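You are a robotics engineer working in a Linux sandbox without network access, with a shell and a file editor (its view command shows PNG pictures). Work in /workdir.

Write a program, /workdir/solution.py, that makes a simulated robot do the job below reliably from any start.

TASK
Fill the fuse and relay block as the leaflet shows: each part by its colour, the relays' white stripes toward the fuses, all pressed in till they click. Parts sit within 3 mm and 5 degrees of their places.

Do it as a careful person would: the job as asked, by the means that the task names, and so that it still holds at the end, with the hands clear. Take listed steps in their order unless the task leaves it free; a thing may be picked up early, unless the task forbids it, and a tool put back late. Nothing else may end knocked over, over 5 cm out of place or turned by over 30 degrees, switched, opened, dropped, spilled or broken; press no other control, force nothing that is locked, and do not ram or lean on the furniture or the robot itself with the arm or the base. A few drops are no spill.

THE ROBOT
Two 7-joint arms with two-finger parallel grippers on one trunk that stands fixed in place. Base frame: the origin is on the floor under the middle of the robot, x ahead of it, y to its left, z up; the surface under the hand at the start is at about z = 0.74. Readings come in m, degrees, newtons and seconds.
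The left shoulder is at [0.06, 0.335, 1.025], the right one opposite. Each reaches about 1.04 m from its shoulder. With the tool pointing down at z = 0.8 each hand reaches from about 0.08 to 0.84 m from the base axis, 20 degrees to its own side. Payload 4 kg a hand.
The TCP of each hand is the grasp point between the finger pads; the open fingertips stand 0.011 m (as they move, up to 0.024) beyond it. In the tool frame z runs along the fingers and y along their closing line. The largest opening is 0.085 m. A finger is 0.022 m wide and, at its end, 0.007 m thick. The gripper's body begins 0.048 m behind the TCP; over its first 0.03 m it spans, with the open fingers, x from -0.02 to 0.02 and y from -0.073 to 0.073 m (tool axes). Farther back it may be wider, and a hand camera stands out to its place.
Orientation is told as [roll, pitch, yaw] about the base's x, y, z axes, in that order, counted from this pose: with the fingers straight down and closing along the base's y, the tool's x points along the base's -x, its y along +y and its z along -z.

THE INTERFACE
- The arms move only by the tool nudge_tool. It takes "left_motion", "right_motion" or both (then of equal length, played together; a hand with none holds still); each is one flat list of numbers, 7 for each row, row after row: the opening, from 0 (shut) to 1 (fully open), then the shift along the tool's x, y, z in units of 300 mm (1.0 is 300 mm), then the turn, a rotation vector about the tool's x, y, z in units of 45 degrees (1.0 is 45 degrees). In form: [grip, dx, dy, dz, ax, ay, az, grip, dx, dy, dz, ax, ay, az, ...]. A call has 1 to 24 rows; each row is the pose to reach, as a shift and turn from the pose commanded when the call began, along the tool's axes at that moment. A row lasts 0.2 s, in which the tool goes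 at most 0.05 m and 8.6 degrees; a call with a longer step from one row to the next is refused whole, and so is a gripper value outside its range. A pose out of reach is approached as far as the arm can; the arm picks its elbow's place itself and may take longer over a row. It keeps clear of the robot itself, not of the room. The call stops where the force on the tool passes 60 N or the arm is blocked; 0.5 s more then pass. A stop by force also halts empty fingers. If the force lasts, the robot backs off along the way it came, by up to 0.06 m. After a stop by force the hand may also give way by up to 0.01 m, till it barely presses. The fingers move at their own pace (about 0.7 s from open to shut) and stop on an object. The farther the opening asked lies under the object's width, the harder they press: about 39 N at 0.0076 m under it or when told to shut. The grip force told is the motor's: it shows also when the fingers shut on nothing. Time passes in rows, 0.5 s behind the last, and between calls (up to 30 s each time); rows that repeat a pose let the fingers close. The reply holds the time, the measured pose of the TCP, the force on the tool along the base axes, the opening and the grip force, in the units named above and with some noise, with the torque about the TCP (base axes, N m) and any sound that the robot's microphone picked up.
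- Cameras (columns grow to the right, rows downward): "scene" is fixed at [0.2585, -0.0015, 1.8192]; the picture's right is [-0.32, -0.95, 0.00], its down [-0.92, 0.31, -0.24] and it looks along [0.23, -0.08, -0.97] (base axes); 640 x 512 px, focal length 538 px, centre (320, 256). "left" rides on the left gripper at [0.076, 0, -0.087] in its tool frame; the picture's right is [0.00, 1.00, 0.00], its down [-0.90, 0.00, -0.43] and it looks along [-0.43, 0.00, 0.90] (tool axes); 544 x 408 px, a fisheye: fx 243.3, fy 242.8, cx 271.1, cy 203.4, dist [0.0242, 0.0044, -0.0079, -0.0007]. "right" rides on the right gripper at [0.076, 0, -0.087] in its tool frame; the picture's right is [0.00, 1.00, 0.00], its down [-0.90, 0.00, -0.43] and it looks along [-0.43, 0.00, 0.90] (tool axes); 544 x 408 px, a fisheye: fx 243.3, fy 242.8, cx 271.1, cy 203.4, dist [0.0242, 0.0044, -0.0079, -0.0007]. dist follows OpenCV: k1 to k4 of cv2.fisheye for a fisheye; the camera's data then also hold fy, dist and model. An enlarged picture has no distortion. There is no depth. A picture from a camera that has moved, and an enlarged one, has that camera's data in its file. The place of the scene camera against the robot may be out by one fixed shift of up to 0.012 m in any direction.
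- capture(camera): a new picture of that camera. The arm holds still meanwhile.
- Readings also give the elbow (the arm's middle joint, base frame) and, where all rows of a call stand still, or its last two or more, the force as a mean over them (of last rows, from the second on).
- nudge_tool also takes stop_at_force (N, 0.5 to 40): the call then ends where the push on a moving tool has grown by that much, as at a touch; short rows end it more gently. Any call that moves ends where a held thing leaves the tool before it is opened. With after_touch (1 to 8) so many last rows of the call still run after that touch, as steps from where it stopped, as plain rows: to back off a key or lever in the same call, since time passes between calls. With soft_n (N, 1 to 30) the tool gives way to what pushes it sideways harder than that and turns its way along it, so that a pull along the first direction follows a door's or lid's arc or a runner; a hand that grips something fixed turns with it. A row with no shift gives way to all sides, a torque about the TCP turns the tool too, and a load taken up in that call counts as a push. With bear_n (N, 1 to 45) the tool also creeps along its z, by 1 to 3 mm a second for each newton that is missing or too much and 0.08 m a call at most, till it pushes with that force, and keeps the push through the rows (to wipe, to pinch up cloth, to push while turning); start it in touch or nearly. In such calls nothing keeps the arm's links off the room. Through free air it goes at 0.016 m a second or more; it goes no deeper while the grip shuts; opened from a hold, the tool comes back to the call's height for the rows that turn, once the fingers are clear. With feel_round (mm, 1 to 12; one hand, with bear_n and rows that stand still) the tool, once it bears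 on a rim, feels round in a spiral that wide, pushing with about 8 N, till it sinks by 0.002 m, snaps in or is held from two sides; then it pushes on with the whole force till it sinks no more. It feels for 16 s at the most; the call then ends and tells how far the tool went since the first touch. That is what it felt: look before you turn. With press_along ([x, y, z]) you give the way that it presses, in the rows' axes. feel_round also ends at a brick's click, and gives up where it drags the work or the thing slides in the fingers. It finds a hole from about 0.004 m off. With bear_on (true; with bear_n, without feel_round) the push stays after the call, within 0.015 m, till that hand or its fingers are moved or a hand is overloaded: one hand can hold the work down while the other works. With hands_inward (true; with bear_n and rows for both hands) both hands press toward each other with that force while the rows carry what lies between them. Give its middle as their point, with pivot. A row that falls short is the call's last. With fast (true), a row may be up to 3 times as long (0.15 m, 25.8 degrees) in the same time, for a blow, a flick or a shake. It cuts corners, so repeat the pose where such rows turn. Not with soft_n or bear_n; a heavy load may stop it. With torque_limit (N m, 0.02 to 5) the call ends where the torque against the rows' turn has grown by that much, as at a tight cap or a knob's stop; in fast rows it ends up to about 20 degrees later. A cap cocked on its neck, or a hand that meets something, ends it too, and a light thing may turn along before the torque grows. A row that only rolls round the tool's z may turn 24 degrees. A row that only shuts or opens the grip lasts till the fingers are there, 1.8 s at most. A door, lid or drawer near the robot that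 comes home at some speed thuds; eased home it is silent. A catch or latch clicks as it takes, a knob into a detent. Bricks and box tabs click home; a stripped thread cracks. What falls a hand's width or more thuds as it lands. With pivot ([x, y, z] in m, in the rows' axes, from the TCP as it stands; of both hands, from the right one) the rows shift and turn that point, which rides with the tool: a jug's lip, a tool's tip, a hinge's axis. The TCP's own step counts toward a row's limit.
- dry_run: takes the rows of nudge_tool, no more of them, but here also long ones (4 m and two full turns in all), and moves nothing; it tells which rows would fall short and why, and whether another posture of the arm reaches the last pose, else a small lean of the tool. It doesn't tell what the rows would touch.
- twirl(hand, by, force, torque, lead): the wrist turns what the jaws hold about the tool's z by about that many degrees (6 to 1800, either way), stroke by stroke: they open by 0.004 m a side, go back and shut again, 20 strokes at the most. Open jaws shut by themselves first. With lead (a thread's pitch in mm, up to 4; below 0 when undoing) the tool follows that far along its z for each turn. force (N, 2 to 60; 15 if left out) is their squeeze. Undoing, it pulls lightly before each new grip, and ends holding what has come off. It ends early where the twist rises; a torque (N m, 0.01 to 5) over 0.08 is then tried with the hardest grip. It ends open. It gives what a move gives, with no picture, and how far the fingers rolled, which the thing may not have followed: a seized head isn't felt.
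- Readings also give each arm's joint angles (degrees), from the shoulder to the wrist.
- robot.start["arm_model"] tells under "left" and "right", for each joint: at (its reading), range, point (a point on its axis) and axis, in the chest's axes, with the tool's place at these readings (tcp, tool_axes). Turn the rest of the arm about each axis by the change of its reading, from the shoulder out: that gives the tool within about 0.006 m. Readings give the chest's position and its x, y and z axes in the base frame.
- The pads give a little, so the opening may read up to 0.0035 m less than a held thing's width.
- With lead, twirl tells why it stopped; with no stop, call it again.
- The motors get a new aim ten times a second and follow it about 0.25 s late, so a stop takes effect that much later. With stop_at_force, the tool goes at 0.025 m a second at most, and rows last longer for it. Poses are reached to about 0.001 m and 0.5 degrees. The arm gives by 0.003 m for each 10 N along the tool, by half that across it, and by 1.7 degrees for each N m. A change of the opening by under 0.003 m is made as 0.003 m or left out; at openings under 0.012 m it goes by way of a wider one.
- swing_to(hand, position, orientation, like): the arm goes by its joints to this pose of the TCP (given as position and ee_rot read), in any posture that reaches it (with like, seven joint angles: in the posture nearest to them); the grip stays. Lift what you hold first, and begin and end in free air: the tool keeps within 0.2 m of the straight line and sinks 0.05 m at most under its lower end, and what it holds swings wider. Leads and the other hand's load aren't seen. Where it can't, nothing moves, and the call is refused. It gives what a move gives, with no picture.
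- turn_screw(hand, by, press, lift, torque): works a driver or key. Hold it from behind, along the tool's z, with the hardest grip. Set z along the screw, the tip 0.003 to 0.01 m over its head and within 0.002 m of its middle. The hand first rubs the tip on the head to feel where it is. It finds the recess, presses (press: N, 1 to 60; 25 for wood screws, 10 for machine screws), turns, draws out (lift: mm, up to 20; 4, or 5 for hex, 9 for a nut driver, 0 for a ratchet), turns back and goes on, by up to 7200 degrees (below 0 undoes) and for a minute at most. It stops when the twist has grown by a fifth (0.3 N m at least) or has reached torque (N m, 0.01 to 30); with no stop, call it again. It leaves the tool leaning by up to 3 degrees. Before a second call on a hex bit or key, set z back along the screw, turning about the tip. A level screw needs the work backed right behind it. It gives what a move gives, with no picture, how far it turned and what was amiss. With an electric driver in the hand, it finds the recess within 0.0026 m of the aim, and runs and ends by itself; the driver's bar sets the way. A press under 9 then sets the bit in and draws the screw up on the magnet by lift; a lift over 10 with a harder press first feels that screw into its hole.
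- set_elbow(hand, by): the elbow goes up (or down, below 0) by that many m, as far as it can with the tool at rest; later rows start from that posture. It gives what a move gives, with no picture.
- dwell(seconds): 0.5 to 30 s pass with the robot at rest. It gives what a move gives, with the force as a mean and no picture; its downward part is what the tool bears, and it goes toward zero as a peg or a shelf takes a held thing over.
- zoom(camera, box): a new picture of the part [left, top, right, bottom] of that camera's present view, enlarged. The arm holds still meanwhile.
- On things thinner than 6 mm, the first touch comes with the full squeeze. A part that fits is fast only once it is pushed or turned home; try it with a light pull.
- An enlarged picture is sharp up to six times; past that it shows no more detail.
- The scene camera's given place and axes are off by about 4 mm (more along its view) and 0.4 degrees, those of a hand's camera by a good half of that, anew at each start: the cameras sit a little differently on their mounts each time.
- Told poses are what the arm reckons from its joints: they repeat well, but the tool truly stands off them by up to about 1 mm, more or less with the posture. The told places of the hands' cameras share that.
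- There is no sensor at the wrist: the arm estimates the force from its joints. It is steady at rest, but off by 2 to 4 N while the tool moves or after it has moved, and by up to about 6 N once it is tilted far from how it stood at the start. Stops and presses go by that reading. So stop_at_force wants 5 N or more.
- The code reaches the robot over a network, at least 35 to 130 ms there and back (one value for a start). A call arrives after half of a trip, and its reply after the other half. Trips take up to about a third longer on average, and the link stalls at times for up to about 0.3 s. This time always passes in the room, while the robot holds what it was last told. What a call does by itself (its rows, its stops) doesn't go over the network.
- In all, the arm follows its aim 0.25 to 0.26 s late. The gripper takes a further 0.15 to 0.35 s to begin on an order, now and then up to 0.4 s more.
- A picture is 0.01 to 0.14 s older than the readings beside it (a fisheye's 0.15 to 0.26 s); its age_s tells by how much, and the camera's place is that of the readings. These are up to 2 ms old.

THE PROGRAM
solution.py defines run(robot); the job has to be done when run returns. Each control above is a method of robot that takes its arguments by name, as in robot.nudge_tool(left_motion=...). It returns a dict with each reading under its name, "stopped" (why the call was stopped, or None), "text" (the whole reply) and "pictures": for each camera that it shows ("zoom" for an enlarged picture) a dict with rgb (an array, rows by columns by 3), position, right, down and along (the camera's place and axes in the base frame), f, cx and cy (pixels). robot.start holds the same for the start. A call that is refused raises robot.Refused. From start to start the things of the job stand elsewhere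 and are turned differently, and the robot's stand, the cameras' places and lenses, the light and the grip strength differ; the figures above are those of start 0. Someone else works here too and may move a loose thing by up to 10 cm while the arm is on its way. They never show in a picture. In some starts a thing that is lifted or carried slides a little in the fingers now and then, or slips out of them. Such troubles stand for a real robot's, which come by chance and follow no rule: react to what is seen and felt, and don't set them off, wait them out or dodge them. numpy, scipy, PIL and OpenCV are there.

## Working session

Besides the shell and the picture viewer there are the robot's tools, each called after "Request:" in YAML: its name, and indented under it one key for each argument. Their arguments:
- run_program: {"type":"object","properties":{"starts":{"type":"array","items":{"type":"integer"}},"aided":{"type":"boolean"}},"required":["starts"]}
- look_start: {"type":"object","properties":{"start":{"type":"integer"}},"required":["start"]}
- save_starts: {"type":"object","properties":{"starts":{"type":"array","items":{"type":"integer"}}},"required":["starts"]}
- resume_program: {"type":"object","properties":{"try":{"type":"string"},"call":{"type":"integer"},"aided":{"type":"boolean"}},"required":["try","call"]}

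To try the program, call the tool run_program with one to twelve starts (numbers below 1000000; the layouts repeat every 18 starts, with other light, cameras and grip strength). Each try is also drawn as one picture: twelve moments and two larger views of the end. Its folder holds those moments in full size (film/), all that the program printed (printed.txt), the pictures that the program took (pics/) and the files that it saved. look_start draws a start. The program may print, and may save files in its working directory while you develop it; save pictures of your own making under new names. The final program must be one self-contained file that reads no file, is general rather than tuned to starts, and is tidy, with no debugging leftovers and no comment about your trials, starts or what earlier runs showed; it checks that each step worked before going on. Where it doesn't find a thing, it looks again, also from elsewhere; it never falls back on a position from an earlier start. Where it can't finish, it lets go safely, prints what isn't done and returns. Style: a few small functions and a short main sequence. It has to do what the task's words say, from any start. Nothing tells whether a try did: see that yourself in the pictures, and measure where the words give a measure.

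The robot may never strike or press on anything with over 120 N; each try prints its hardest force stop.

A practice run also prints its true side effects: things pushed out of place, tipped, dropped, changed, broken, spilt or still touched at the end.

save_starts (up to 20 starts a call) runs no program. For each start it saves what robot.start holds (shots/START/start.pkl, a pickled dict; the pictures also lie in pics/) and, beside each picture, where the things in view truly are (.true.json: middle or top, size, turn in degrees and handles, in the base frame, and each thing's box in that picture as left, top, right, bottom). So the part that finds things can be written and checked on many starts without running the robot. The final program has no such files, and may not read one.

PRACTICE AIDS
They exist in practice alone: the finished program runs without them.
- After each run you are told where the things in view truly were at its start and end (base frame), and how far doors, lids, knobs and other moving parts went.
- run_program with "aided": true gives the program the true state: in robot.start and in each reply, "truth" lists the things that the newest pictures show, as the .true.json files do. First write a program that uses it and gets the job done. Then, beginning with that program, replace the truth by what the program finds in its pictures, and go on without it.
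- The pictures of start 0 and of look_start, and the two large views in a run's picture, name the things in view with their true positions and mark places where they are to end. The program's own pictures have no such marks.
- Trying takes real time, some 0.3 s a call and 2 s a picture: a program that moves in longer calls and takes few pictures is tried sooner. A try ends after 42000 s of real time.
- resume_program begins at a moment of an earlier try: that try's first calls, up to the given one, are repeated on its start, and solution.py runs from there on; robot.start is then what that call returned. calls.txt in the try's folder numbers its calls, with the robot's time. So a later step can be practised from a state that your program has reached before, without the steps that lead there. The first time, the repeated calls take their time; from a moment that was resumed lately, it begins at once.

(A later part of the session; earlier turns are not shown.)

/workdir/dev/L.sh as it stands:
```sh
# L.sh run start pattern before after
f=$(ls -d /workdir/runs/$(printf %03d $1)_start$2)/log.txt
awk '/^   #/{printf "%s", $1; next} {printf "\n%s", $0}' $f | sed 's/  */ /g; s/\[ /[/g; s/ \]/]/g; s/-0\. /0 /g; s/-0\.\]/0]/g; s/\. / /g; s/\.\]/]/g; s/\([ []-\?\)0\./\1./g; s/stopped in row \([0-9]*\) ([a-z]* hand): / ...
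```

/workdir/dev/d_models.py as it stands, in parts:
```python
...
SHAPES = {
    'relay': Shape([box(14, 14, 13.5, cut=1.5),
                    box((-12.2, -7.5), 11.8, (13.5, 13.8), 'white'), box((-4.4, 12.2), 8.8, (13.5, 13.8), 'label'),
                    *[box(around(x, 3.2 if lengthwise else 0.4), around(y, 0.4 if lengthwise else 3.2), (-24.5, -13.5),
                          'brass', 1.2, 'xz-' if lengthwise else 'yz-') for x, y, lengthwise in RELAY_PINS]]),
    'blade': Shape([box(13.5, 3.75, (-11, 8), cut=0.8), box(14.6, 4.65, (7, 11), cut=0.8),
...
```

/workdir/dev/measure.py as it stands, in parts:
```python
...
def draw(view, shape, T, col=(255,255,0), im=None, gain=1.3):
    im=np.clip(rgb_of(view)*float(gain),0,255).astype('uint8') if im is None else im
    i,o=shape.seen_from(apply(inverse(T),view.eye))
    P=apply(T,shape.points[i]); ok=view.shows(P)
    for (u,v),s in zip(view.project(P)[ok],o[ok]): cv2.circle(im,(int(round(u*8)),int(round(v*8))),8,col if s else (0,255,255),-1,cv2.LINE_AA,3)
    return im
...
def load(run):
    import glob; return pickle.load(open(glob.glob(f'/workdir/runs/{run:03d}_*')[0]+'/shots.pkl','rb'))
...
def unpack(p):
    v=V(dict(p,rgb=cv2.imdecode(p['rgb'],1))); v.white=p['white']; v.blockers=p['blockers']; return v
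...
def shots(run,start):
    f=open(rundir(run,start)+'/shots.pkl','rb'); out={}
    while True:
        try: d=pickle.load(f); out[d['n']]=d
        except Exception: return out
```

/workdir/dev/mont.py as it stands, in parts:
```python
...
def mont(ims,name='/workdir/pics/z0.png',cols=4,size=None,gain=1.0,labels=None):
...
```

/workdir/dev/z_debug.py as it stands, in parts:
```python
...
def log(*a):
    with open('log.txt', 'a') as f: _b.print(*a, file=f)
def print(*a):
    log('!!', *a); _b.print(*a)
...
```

```bash
cd /workdir/dev; cat e13.py; cat /workdir/runs/018_*/log.txt | cut -c1-150 | head -90; ls /workdir/runs | tail -20
```

```text
def run(robot):
    place = Workplace(robot)
    for arm in place.arms:
        arm.grip(0)
    for arm, yaw, tilt, spot in ((place.arms[1], -90, 0, (0.613, 0.19)), (place.arms[1], 90, 30, (0.613, 0.12)), (place.arms[0], -90, 0, (0.613, 0.1))):
        R = upright(yaw, (0, 0, 0), tilt)
        tool = shifted(R, np.array([*spot, 0.785]) - tip_reach(0) * R[:3, 2] + 0.011 * np.sin(np.radians(tilt)) * Z)
        try:
            travel(place, arm, shifted(tool, 0.045 * Z))
        except Trouble as t:
            log(t); continue
        def show(tag): log(f'{tag:12s}', *shown(gap(tool, arm.pose)), arm.force, np.array(arm.reply[arm.name + '_torque']), str(arm.reply['stopped'])[:60], arm.reply['time'])
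        log(arm.name, yaw, tilt, tool[:3, 2])
        arm.settle(shifted(tool, 0.004 * Z)); show('free')
        arm.bear(10); show('10')
        arm.bear(25); show('25')
        arm.bear(45); show('45')
        arm.bear(45, -0.002 * X); show('x-2')
        arm.bear(45, -0.002 * X); show('x-4')
        arm.bear(45, -0.002 * X); show('x-6')
        arm.bear(45, 0.002 * Y); show('y+2')
        arm.play([(-0.001 * k * Z, np.zeros(3)) for k in (1, 2, 3, 3, 3)]); show('z-3')
        arm.rise(0.03); arm.settle(shifted(tool, 0.004 * Z)); show('free')
        arm.bear(10); show('10')
        try:
            arm.bear(45, soft_n=2, rows=10); show('soft 45')
            arm.bear(45, soft_n=2, rows=10); show('soft 45')
        except robot.Refused as r: log(r)
        arm.rise(0.06)
out of reach
right 90 30 [ 0.     0.5   -0.866]
free         [-0.4  0.7  4. ] [-0.4  0.1  0.3] [ 0.5 -0.4 -0.5] [0.13 0.3  0.06] None 21.6
10           [-0.4  1.1  0.8] [-0.2 -0.   0.4] [-3.6 -3.1 10.5] [0.02 0.35 0.08] None 23.5
25           [-0.4  0.9  0.7] [ 0.1 -0.1  0.4] [-9.7 -8.  25.7] [-0.06  0.5   0.11] None 25.3
45           [-0.3  0.8  0.7] [ 0.5 -0.2  0.6] [-17.4 -14.3  44.9] [-0.16  0.71  0.11] None 27.1
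x-2          [-0.5  0.8  0.7] [ 0.6 -0.5  0.6] [-14.2 -13.   45.3] [-0.13  0.64  0.16] None 29.0
x-4          [-0.6  0.8  0.7] [ 0.7 -0.9  0.5] [-10.5 -11.4  44.2] [-0.08  0.53  0.18] None 30.8
x-6          [-0.7  0.7  0.6] [ 0.8 -1.   0.5] [ -8.4 -10.5  44.6] [-0.06  0.49  0.17] None 32.6
y+2          [-0.6  0.8  0.7] [ 0.6 -0.9  0.3] [ -9.6 -13.2  45.3] [-0.14  0.51  0.16] None 34.5
z-3          [-0.6  0.8  0.6] [ 0.7 -0.9  0.3] [-11.3 -14.6  49.2] [-0.16  0.56  0.15] None 36.3
free         [-2.2  0.7  0.8] [-0.3  0.4  0. ] [0.5 0.6 3.3] [0.07 0.38 0.14] None 41.6
10           [-2.2  0.6  0.8] [-0.2  0.3  0.1] [-1.9 -1.4  9.9] [0.03 0.44 0.17] None 43.4
soft 45      [-2.8 -0.4  0.5] [ 2.3 -0.5  0.6] [-1.2 -1.4 45.1] [0.2  0.46 0.14] None 46.1
soft 45      [-2.7 -2.1  0.6] [ 4.1 -0.9  0.2] [-0.8 -0.7  3.5] [0.01 0.47 0.11] stopped in row 10 (right hand): the arm was blocked (hand on 49.2
left -90 0 [ 0.  0. -1.]
free         [ 0.  -0.1  3.9] [-0.   0.2 -0. ] [0.8 0.7 0.2] [-0.05  0.03  0.15] None 62.6
10           [ 0.3 -0.4 -0.7] [-0.   0.2 -0. ] [-3.9  0.3 10.1] [ 0.25 -0.08  0.2 ] None 64.4
25           [ 0.3 -0.4 -0.7] [-0.   0.1 -0. ] [-9.6  2.5 25.7] [0.35 0.09 0.19] None 66.3
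45           [ 0.3 -0.4 -0.8] [0. 0. 0.] [-17.2   5.4  45.8] [0.5  0.29 0.18] None 68.1
x-2          [ 0.2 -0.4 -0.7] [ 0.  -0.2 -0. ] [-13.6   4.1  44.4] [0.5  0.22 0.18] None 69.9
x-4          [ 0.  -0.4 -0.7] [ 0.  -0.5 -0. ] [-10.6   4.   44.7] [0.52 0.2  0.18] None 71.8
x-6          [ 0.  -0.4 -0.7] [ 0.  -0.7 -0. ] [-8.6  4.2 44.4] [0.51 0.15 0.16] None 73.6
y+2          [-0.1 -0.3 -0.7] [-0.2 -0.8  0. ] [-8.2  1.8 45.3] [0.51 0.15 0.21] None 75.5
z-3          [-0.1 -0.3 -0.7] [-0.1 -0.8  0. ] [-9.3  2.3 48.5] [0.55 0.18 0.21] None 77.1
free         [-0.2 -0.6  5. ] [ 0.2 -0.2 -0. ] [-0.5 -1.4  0.9] [ 0.04 -0.06  0.22] None 82.4
10           [ 0.1 -0.6 -0.8] [ 0.1 -0.2 -0. ] [-3.1  0.   9.9] [0.18 0.14 0.18] None 84.3
soft 45      [-0.1 -0.6 -0.8] [ 0.1 -0.7 -0. ] [-1.5 -0.3 45.1] [0.15 0.3  0.22] None 86.9
soft 45      [ 0.1 -0.6 -0.8] [-0.1 -0.2  0. ] [-0.1 -0.3 45. ] [0.02 0.09 0.21] None 89.5
015_start37
015_start38
015_start39
015_start40
015_start41
015_start42
015_start43
015_start44
016_start54
016_start62
017_start73
017_start74
017_start75
017_start76
017_start77
017_start78
017_start79
017_start80
017_start81
018_start73
```

View /workdir/start0/pics/000_scene.png

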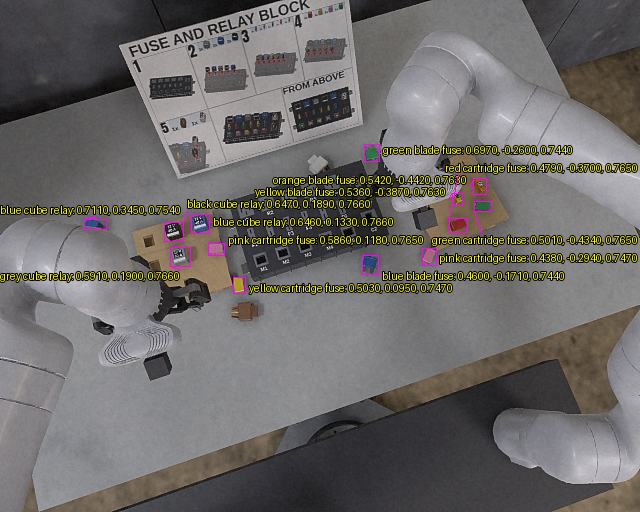

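```bash
cd /workdir/dev; W=220 bash L.sh 17 77 "travel|route|!!" 0 0 14; head -c 1500 /workdir/runs/017_start77/calls.txt; python - <<'E'
import pickle,glob
for f in sorted(glob.glob('/workdir/shots/*/start.pkl'))[:1]:
    s=pickle.load(open(f,'rb')); print(f, s['arm_model']['left']['range'])
print(sorted(int(f.split('/')[-2]) for f in glob.glob('/workdir/shots/*/start.pkl')))
E
```

```text
travel None [.644 .134 1] [6.4 -4.2 .5] [-2.4 2.3 .7] [175.3 -61.8 95.6 50.5 67.9 103.7 -136] [19 48 0 42 0 90 -109]
travel None [.644 .133 1] [5.6 -3.4 -.1] [-2 2.2 .2] [175.4 -61.9 95.6 50 67.7 103.7 -136.2] [19 48 0 42 0 90 -109]
--
route [(np.float64(0.0), np.float64(0.002)), (np.float64(0.0), np.float64(0.002)), (np.float64(0.0), np.float64(0.002)), (np.float64(0.0), np.float64(0.002)), (np.float64(0.0), np.float64(0.011)), (np.float64(0.0), np.fl
--
route [(np.float64(0.0), np.float64(0.002)), (np.float64(0.0), np.float64(0.002)), (np.float64(0.0), np.float64(0.002)), (np.float64(0.0), np.float64(0.002)), (np.float64(0.0), np.float64(0.012)), (np.float64(0.0), np.fl
--
!! no hold on the blue blade
--
!! no hold on the blue blade
--
route [(np.float64(0.0), np.float64(0.002)), (np.float64(0.0), np.float64(0.002)), (np.float64(0.0), np.float64(0.002)), (np.float64(0.0), np.float64(0.002)), (np.float64(0.0), np.float64(0.012)), (np.float64(0.0), np.fl
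--
route [(np.float64(0.0), np.float64(0.001)), (np.float64(0.0), np.float64(0.001)), (np.float64(0.0), np.float64(0.001)), (np.float64(0.0), np.float64(0.001)), (np.float64(0.0), np.float64(0.01)), (np.float64(0.0), np.flo
--
!! the yellow cartridge is not home
1 4.8 s nudge_tool
2 9.4 s nudge_tool
3 14.3 s nudge_tool
4 18.9 s nudge_tool
5 19.1 s zoom
6 19.2 s zoom
7 19.4 s zoom
8 22.9 s nudge_tool
9 23.1 s zoom
10 23.2 s zoom
11 23.3 s zoom
12 27.2 s nudge_tool
13 27.4 s zoom
14 27.5 s zoom
15 27.6 s zoom
16 31.1 s nudge_tool
17 31.2 s zoom
18 31.4 s zoom
19 31.5 s zoom
20 35.1 s nudge_tool
21 35.3 s zoom
22 35.4 s zoom
23 35.5 s zoom
24 38.5 s nudge_tool
25 39.4 s nudge_tool
26 49.9 s swing_to
27 51.1 s nudge_tool
28 51.2 s zoom
29 51.4 s zoom
30 51.5 s zoom
31 53.5 s nudge_tool
32 53.7 s zoom
33 53.8 s zoom
34 53.9 s zoom
35 55.8 s nudge_tool
36 55.9 s zoom
37 56.0 s zoom
38 56.1 s zoom
39 60.0 s nudge_tool
40 61.4 s nudge_tool
41 61.5 s zoom
42 61.7 s zoom
43 61.9 s zoom
44 64.1 s nudge_tool
45 64.2 s zoom
46 64.3 s zoom
47 64.5 s zoom
48 66.6 s nudge_tool
49 66.7 s zoom
50 66.8 s zoom
51 67.0 s zoom
52 69.0 s nudge_tool
53 69.2 s zoom
54 69.3 s zoom
55 69.6 s zoom
56 72.0 s nudge_tool
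57 72.2 s zoom
58 72.3 s zoom
59 72.4 s zoom
60 74.7 s nudge_tool
61 74.8 s zoom
62 75.0 s zoom
63 75.1 s zoom
64 77.2 s nudge_tool
65 77.3 s zoom
66 77.4 s zoom
67 77.6 s zoom
68 79.4 s nudge_tool
69 79.5 s zoom
70 79.7 s zoom
71 79.8 s zoom
72 99.0 s nudge_tool
73 99.1 s zoom
74 99.2 s zoom
75 103.3 s nudge_tool
76 107.1 s nudge_tool
77 107.2 s zoom
78 107.3 s zoom
79 113.7 s nudge_tool
80 118.7 s nudge_tool
81 122.2 s nudge_tool
82 122.3 s zoom
83 122.4 s zoom
84 126.5 s nudge_tool
85 130.5 s nudge_tool
86 130.6 s zoom
87 130.7 s zoom
88 162.4 /workdir/shots/0/start.pkl [[-175.0, 175.0], [-126.0, 126.0], [-175.0, 175.0], [2.0, 145.0], [-175.0, 175.0], [-117.0, 117.0], [-175.0, 175.0]]
[0, 1, 2, 3, 4, 5, 6, 7, 8, 9, 10, 11, 12, 13, 14, 15, 16, 17]
```

```bash
cd /workdir/dev; python - <<'E'
import glob,numpy as np,re
rows={}
for d in sorted(glob.glob('/workdir/runs/017_*')):
    for l in open(d+'/log.txt'):
        w=l.split()
        if w and w[0].isdigit(): k=w[1]+' '+w[2]
        if l.startswith(' home'):
            v=[np.array(v.split(),float) for v in re.findall(r'\[([^\]]*)\]',l)]
            rows.setdefault(k,[]).append((int(w[1]),float(w[2]),np.linalg.norm(v[0]),np.linalg.norm(v[1])))
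for k,v in sorted(rows.items(),key=lambda kv:kv[0].split()[::-1]):
    v=np.array(v); print(k,len(v),'score',np.sort(v[:,0])[[0,1,len(v)//2]],'edges',np.sort(v[:,1])[[0,1,len(v)//2]],'shift',np.sort(v[:,2])[[-1,-2,len(v)//2]].round(1),'tw',np.sort(v[:,3])[[-1,-2,len(v)//2]].round(1))
E
bash L.sh 17 80 "home 31" 16 0; bash L.sh 17 77 "is not home" 16 6
```

```text
blue blade 9 score [181. 279. 338.] edges [0.69 0.83 0.89] shift [2.3 1.5 1.2] tw [5.5 4.9 2.2]
green blade 9 score [132. 282. 343.] edges [0.76 0.87 0.92] shift [2.7 2.  1.2] tw [4.2 3.1 0.9]
orange blade 12 score [108. 248. 319.] edges [0.66 0.73 0.87] shift [10.2  5.   0.9] tw [8.4 3.8 1.8]
red blade 10 score [320. 330. 495.] edges [0.73 0.77 0.89] shift [4.1 3.9 1. ] tw [4.1 2.9 1.4]
yellow blade 18 score [106. 148. 349.] edges [0.62 0.8  0.94] shift [1.9 1.5 0.8] tw [6.7 4.4 0.6]
green cartridge 7 score [247. 269. 374.] edges [0.8  0.93 0.95] shift [2.1 1.4 0.6] tw [3.9 2.4 2. ]
pink cartridge 15 score [ 31. 173. 331.] edges [0.53 0.72 0.89] shift [5.5 5.  1. ] tw [4.4 4.2 1.6]
red cartridge 7 score [198. 216. 352.] edges [0.57 0.77 0.92] shift [4.  3.7 0.6] tw [2.3 1.6 1.3]
yellow cartridge 8 score [ 94. 230. 343.] edges [0.64 0.66 0.93] shift [4.7 1.9 1.4] tw [178.    1.9   1.4]
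brown plug 8 score [290. 427. 767.] edges [0.61 0.75 0.89] shift [4.2 3.4 1.8] tw [4.6 3.4 2. ]
white plug 8 score [ 28. 105. 310.] edges [0.67 0.77 0.98] shift [2.5 2.3 1. ] tw [4.7 1.3 0.8]
black relay 18 score [261. 290. 580.] edges [0.64 0.7  0.85] shift [2.7 2.6 0.8] tw [5.6 5.5 0.8]
blue relay 18 score [480. 563. 895.] edges [0.72 0.79 0.93] shift [4.5 2.4 1. ] tw [5.3 3.  0.5]
grey relay 9 score [372. 416. 620.] edges [0.71 0.74 0.92] shift [6.2 3.1 1.3] tw [8.9 4.9 2.8]
 seen pink cartridge 363 .8 [1.5 5.4 .3] [-1.9 -7.6 179]#103
1432 pink cartridge 3 right x [4, 0] [.532 -.098 .8] [.531 -.105 .789]
 seen pink cartridge 321 .8 [-.6 -8.9 -.6] [-6 -1 -2.9]#104
1444 pink cartridge 3 left x [2, 0] [.531 -.107 .799] [.531 -.105 .789]
 seen pink cartridge 344 .81 [.9 .8 -.4] [-.5 .1 -.9]#105
 down False [.2 .1 -.1] [-.1 0 .2] [.4 2.2 2.1] .0252
 held 282 .87 [-3.8 .2 6.1] [-1.7 3.4 -.3] .0151#106
 block .69 [.9 .5 -.3] [0 0 -.1]
 held 355 .92 [-1.6 0 2.7] [.2 -2.9 -.4] .0151#107
 in [.2 -.6 8.3] [-.1 -.5 0] [-.5 1.7 4] 0
 bear 20 [.2 -.6 8.3] [-.4 -.5 0] [-5.5 6.4 20.1] 0
 bear 35 [.3 1.3 6.5] [-.5 -.6 .1] [-9.5 10.9 34] 0
 held 362 .91 [.3 -.1 -1.8] [-.1 -3.6 .1] .0149#108
 touch [-.2 -1.5 1] [-.1 0 -.1] [.4 2.4 2.4]
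 press [-4.3 -19.7 -17.3] [-3 .1 -1.1] [1.3 2.5 5] 0
 more [-4.6 -20.2 -17.3] [-2.9 0 -1.1] [.6 3.3 7.4] 0
 home 31 .78 [.2 1.2 .8] [-.1 -.3 .6] true [.5 4.4 8.5] -90.0 5#109
1341 yellow cartridge 2 left y [66, 30] [.452 .158 .747] [.531 .043 .789]
 seen yellow cartridge 402 .76 [2 .9 .6] [4.6 3 .1]#80
1366 yellow cartridge 2 left y [46, 45] [.454 .159 .748] [.531 .043 .789]
 seen yellow cartridge 538 .93 [-1.1 -2 -.5] [.3 -.7 0]#81
 down False [-.1 0 .9] [.3 0 0] [-2.2 .8 2] .0281
 held 352 .93 [-3.4 -.9 4.5] [-.1 -1.7 .2] .018#82
 block .32 [-.6 .9 .6] [0 0 -.2]
 held 369 .92 [-.2 -.2 0] [-.5 .1 -.3] .018#83
 in [.2 .3 7.2] [.1 0 .1] [.2 -.3 -.2] 0
 bear 20 [1.1 -.5 5.8] [-.3 -.9 .2] [-4.9 2.6 20.3] 0
 bear 35 [5.7 -.8 3.4] [-.5 -1.6 .1] [-2.1 2.4 33.9] 0
 held 333 .9 [-.8 .1 0] [-.5 -6.1 -.2] .018#84
 touch [.3 -.2 -.7] [-.1 -.1 -.1] [-3.2 0 4.6]
 press [9.3 -.6 -1.2] [-.3 -1.8 .2] [-1.7 9.6 44.8] 0
 more [9.2 -.7 -1.3] [-.3 -2 .2] [-1.6 9.8 49.2] 0
 home 94 .66 [-.5 -.6 -4.6] [-177.9 -.5 -6.2] true [5.5 .6 2.5] 90.0 65#85
!! the yellow cartridge is not home
survey missing [] 282MB 380s [584.539 43.412 785.007] -.04
1487 yellow cartridge 2 left y [18, 60] [.535 .043 .793] [.531 .043 .789]
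 seen yellow cartridge 483 .88 [-1.7 -1.7 3.5] [-4.2 4.7 -1.5]#86
 down False [-.4 .1 .1] [.1 0 -.1] [-1 .3 0] .0284
 held 334 .94 [-1.5 0 1.2] [-.4 -3 .5] .018#87
 block .26 [-.1 .7 .4] [0 0 -.2]
```

```bash
cd /workdir/dev; cat measure.py | sed -n 1,200p | grep -n "def \|^import\|^from"; cat mont.py; sed -n '/^def shots/,/^def /p' measure.py
```

```text
2:import pickle
4:from mont import mont
5:def T6(v): return pose(Rotation.from_rotvec(v[3:]).as_matrix(), v[:3])
6:def rgb_of(v): return np.clip(np.exp(v.image*1e-4)-25,0,255).astype('uint8')
7:def draw(view, shape, T, col=(255,255,0), im=None, gain=1.3):
13:def bundle2(x, x0, sig, build, obs, reaches, verbose=True):
43:def V(p):
45:def load(run):
47:def survey_of(k):
53:def truth_of(k):
62:def survey(k):
66:def log(*a): pass
67:def keep(*a,**k): pass
68:def heard(*a): pass
69:def shown(g): return (np.asarray(g[0]) * 1e3).round(1), np.asarray(g[1]).round(1)
71:def unpack(p):
73:def rundir(run,start):
75:def shots(run,start):
import cv2,numpy as np
def mont(ims,name='/workdir/pics/z0.png',cols=4,size=None,gain=1.0,labels=None):
    out=[]
    for i,im in enumerate(ims):
        im=np.clip(im[:,:,::-1]*gain,0,255).astype('uint8') if im.ndim==3 else cv2.cvtColor(np.clip(im*gain,0,255).astype('uint8'),cv2.COLOR_GRAY2BGR)
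        if size: im=cv2.resize(im,(size,int(size*im.shape[0]/im.shape[1])),interpolation=cv2.INTER_AREA)
        im=np.ascontiguousarray(im)
        cv2.putText(im,str(labels[i] if labels else i),(3,16),0,.5,(0,255,255),1); out.append(im)
    h=max(x.shape[0] for x in out); w=max(x.shape[1] for x in out)
    out=[cv2.copyMakeBorder(x,0,h-x.shape[0],0,w-x.shape[1],0) for x in out]
    while len(out)%cols: out.append(out[0]*0)
    cv2.imwrite(name,np.vstack([np.hstack(out[i:i+cols]) for i in range(0,len(out),cols)]))
def shots(run,start):
    f=open(rundir(run,start)+'/shots.pkl','rb'); out={}
    while True:
        try: d=pickle.load(f); out[d['n']]=d
        except Exception: return out
```

```bash
cd /workdir/dev; sed -n '1,12p;66,75p' measure.py; cat > sh.py <<'E'
# python sh.py run start n1 n2 ... : kept shots with the fitted outline
from measure import *
import sys
S=shots(int(sys.argv[1]),int(sys.argv[2])); ims=[]; labs=[]
for n in map(int,sys.argv[3:]):
    d=S[n]; v=unpack(d['views'][-1])
    ims.append(draw(v,SHAPES[d['kind']],d['T'] if d['T'] is not None else d['T0'])); labs.append(f"{n} {d['tag']}")
mont(ims,cols=min(4,len(ims)),size=300,labels=labs)
E
python sh.py 17 77 81 82 83 84 85 86 87
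```

```text
"""dev: bundle fit of dims / poses / camera mount"""
import pickle
exec(open('/workdir/dev/a_geom.py').read()); exec(open('/workdir/dev/b_view.py').read())
from mont import mont
def T6(v): return pose(Rotation.from_rotvec(v[3:]).as_matrix(), v[:3])
def rgb_of(v): return np.clip(np.exp(v.image*1e-4)-25,0,255).astype('uint8')
def draw(view, shape, T, col=(255,255,0), im=None, gain=1.3):
    im=np.clip(rgb_of(view)*float(gain),0,255).astype('uint8') if im is None else im
    i,o=shape.seen_from(apply(inverse(T),view.eye))
    P=apply(T,shape.points[i]); ok=view.shows(P)
    for (u,v),s in zip(view.project(P)[ok],o[ok]): cv2.circle(im,(int(round(u*8)),int(round(v*8))),8,col if s else (0,255,255),-1,cv2.LINE_AA,3)
    return im
def log(*a): pass
def keep(*a,**k): pass
def heard(*a): pass
def shown(g): return (np.asarray(g[0]) * 1e3).round(1), np.asarray(g[1]).round(1)
np.set_printoptions(precision=3, suppress=True, linewidth=250)
def unpack(p):
    v=V(dict(p,rgb=cv2.imdecode(p['rgb'],1))); v.white=p['white']; v.blockers=p['blockers']; return v
def rundir(run,start):
    return f'/workdir/runs/{run:03d}_start{start}'
def shots(run,start):
```

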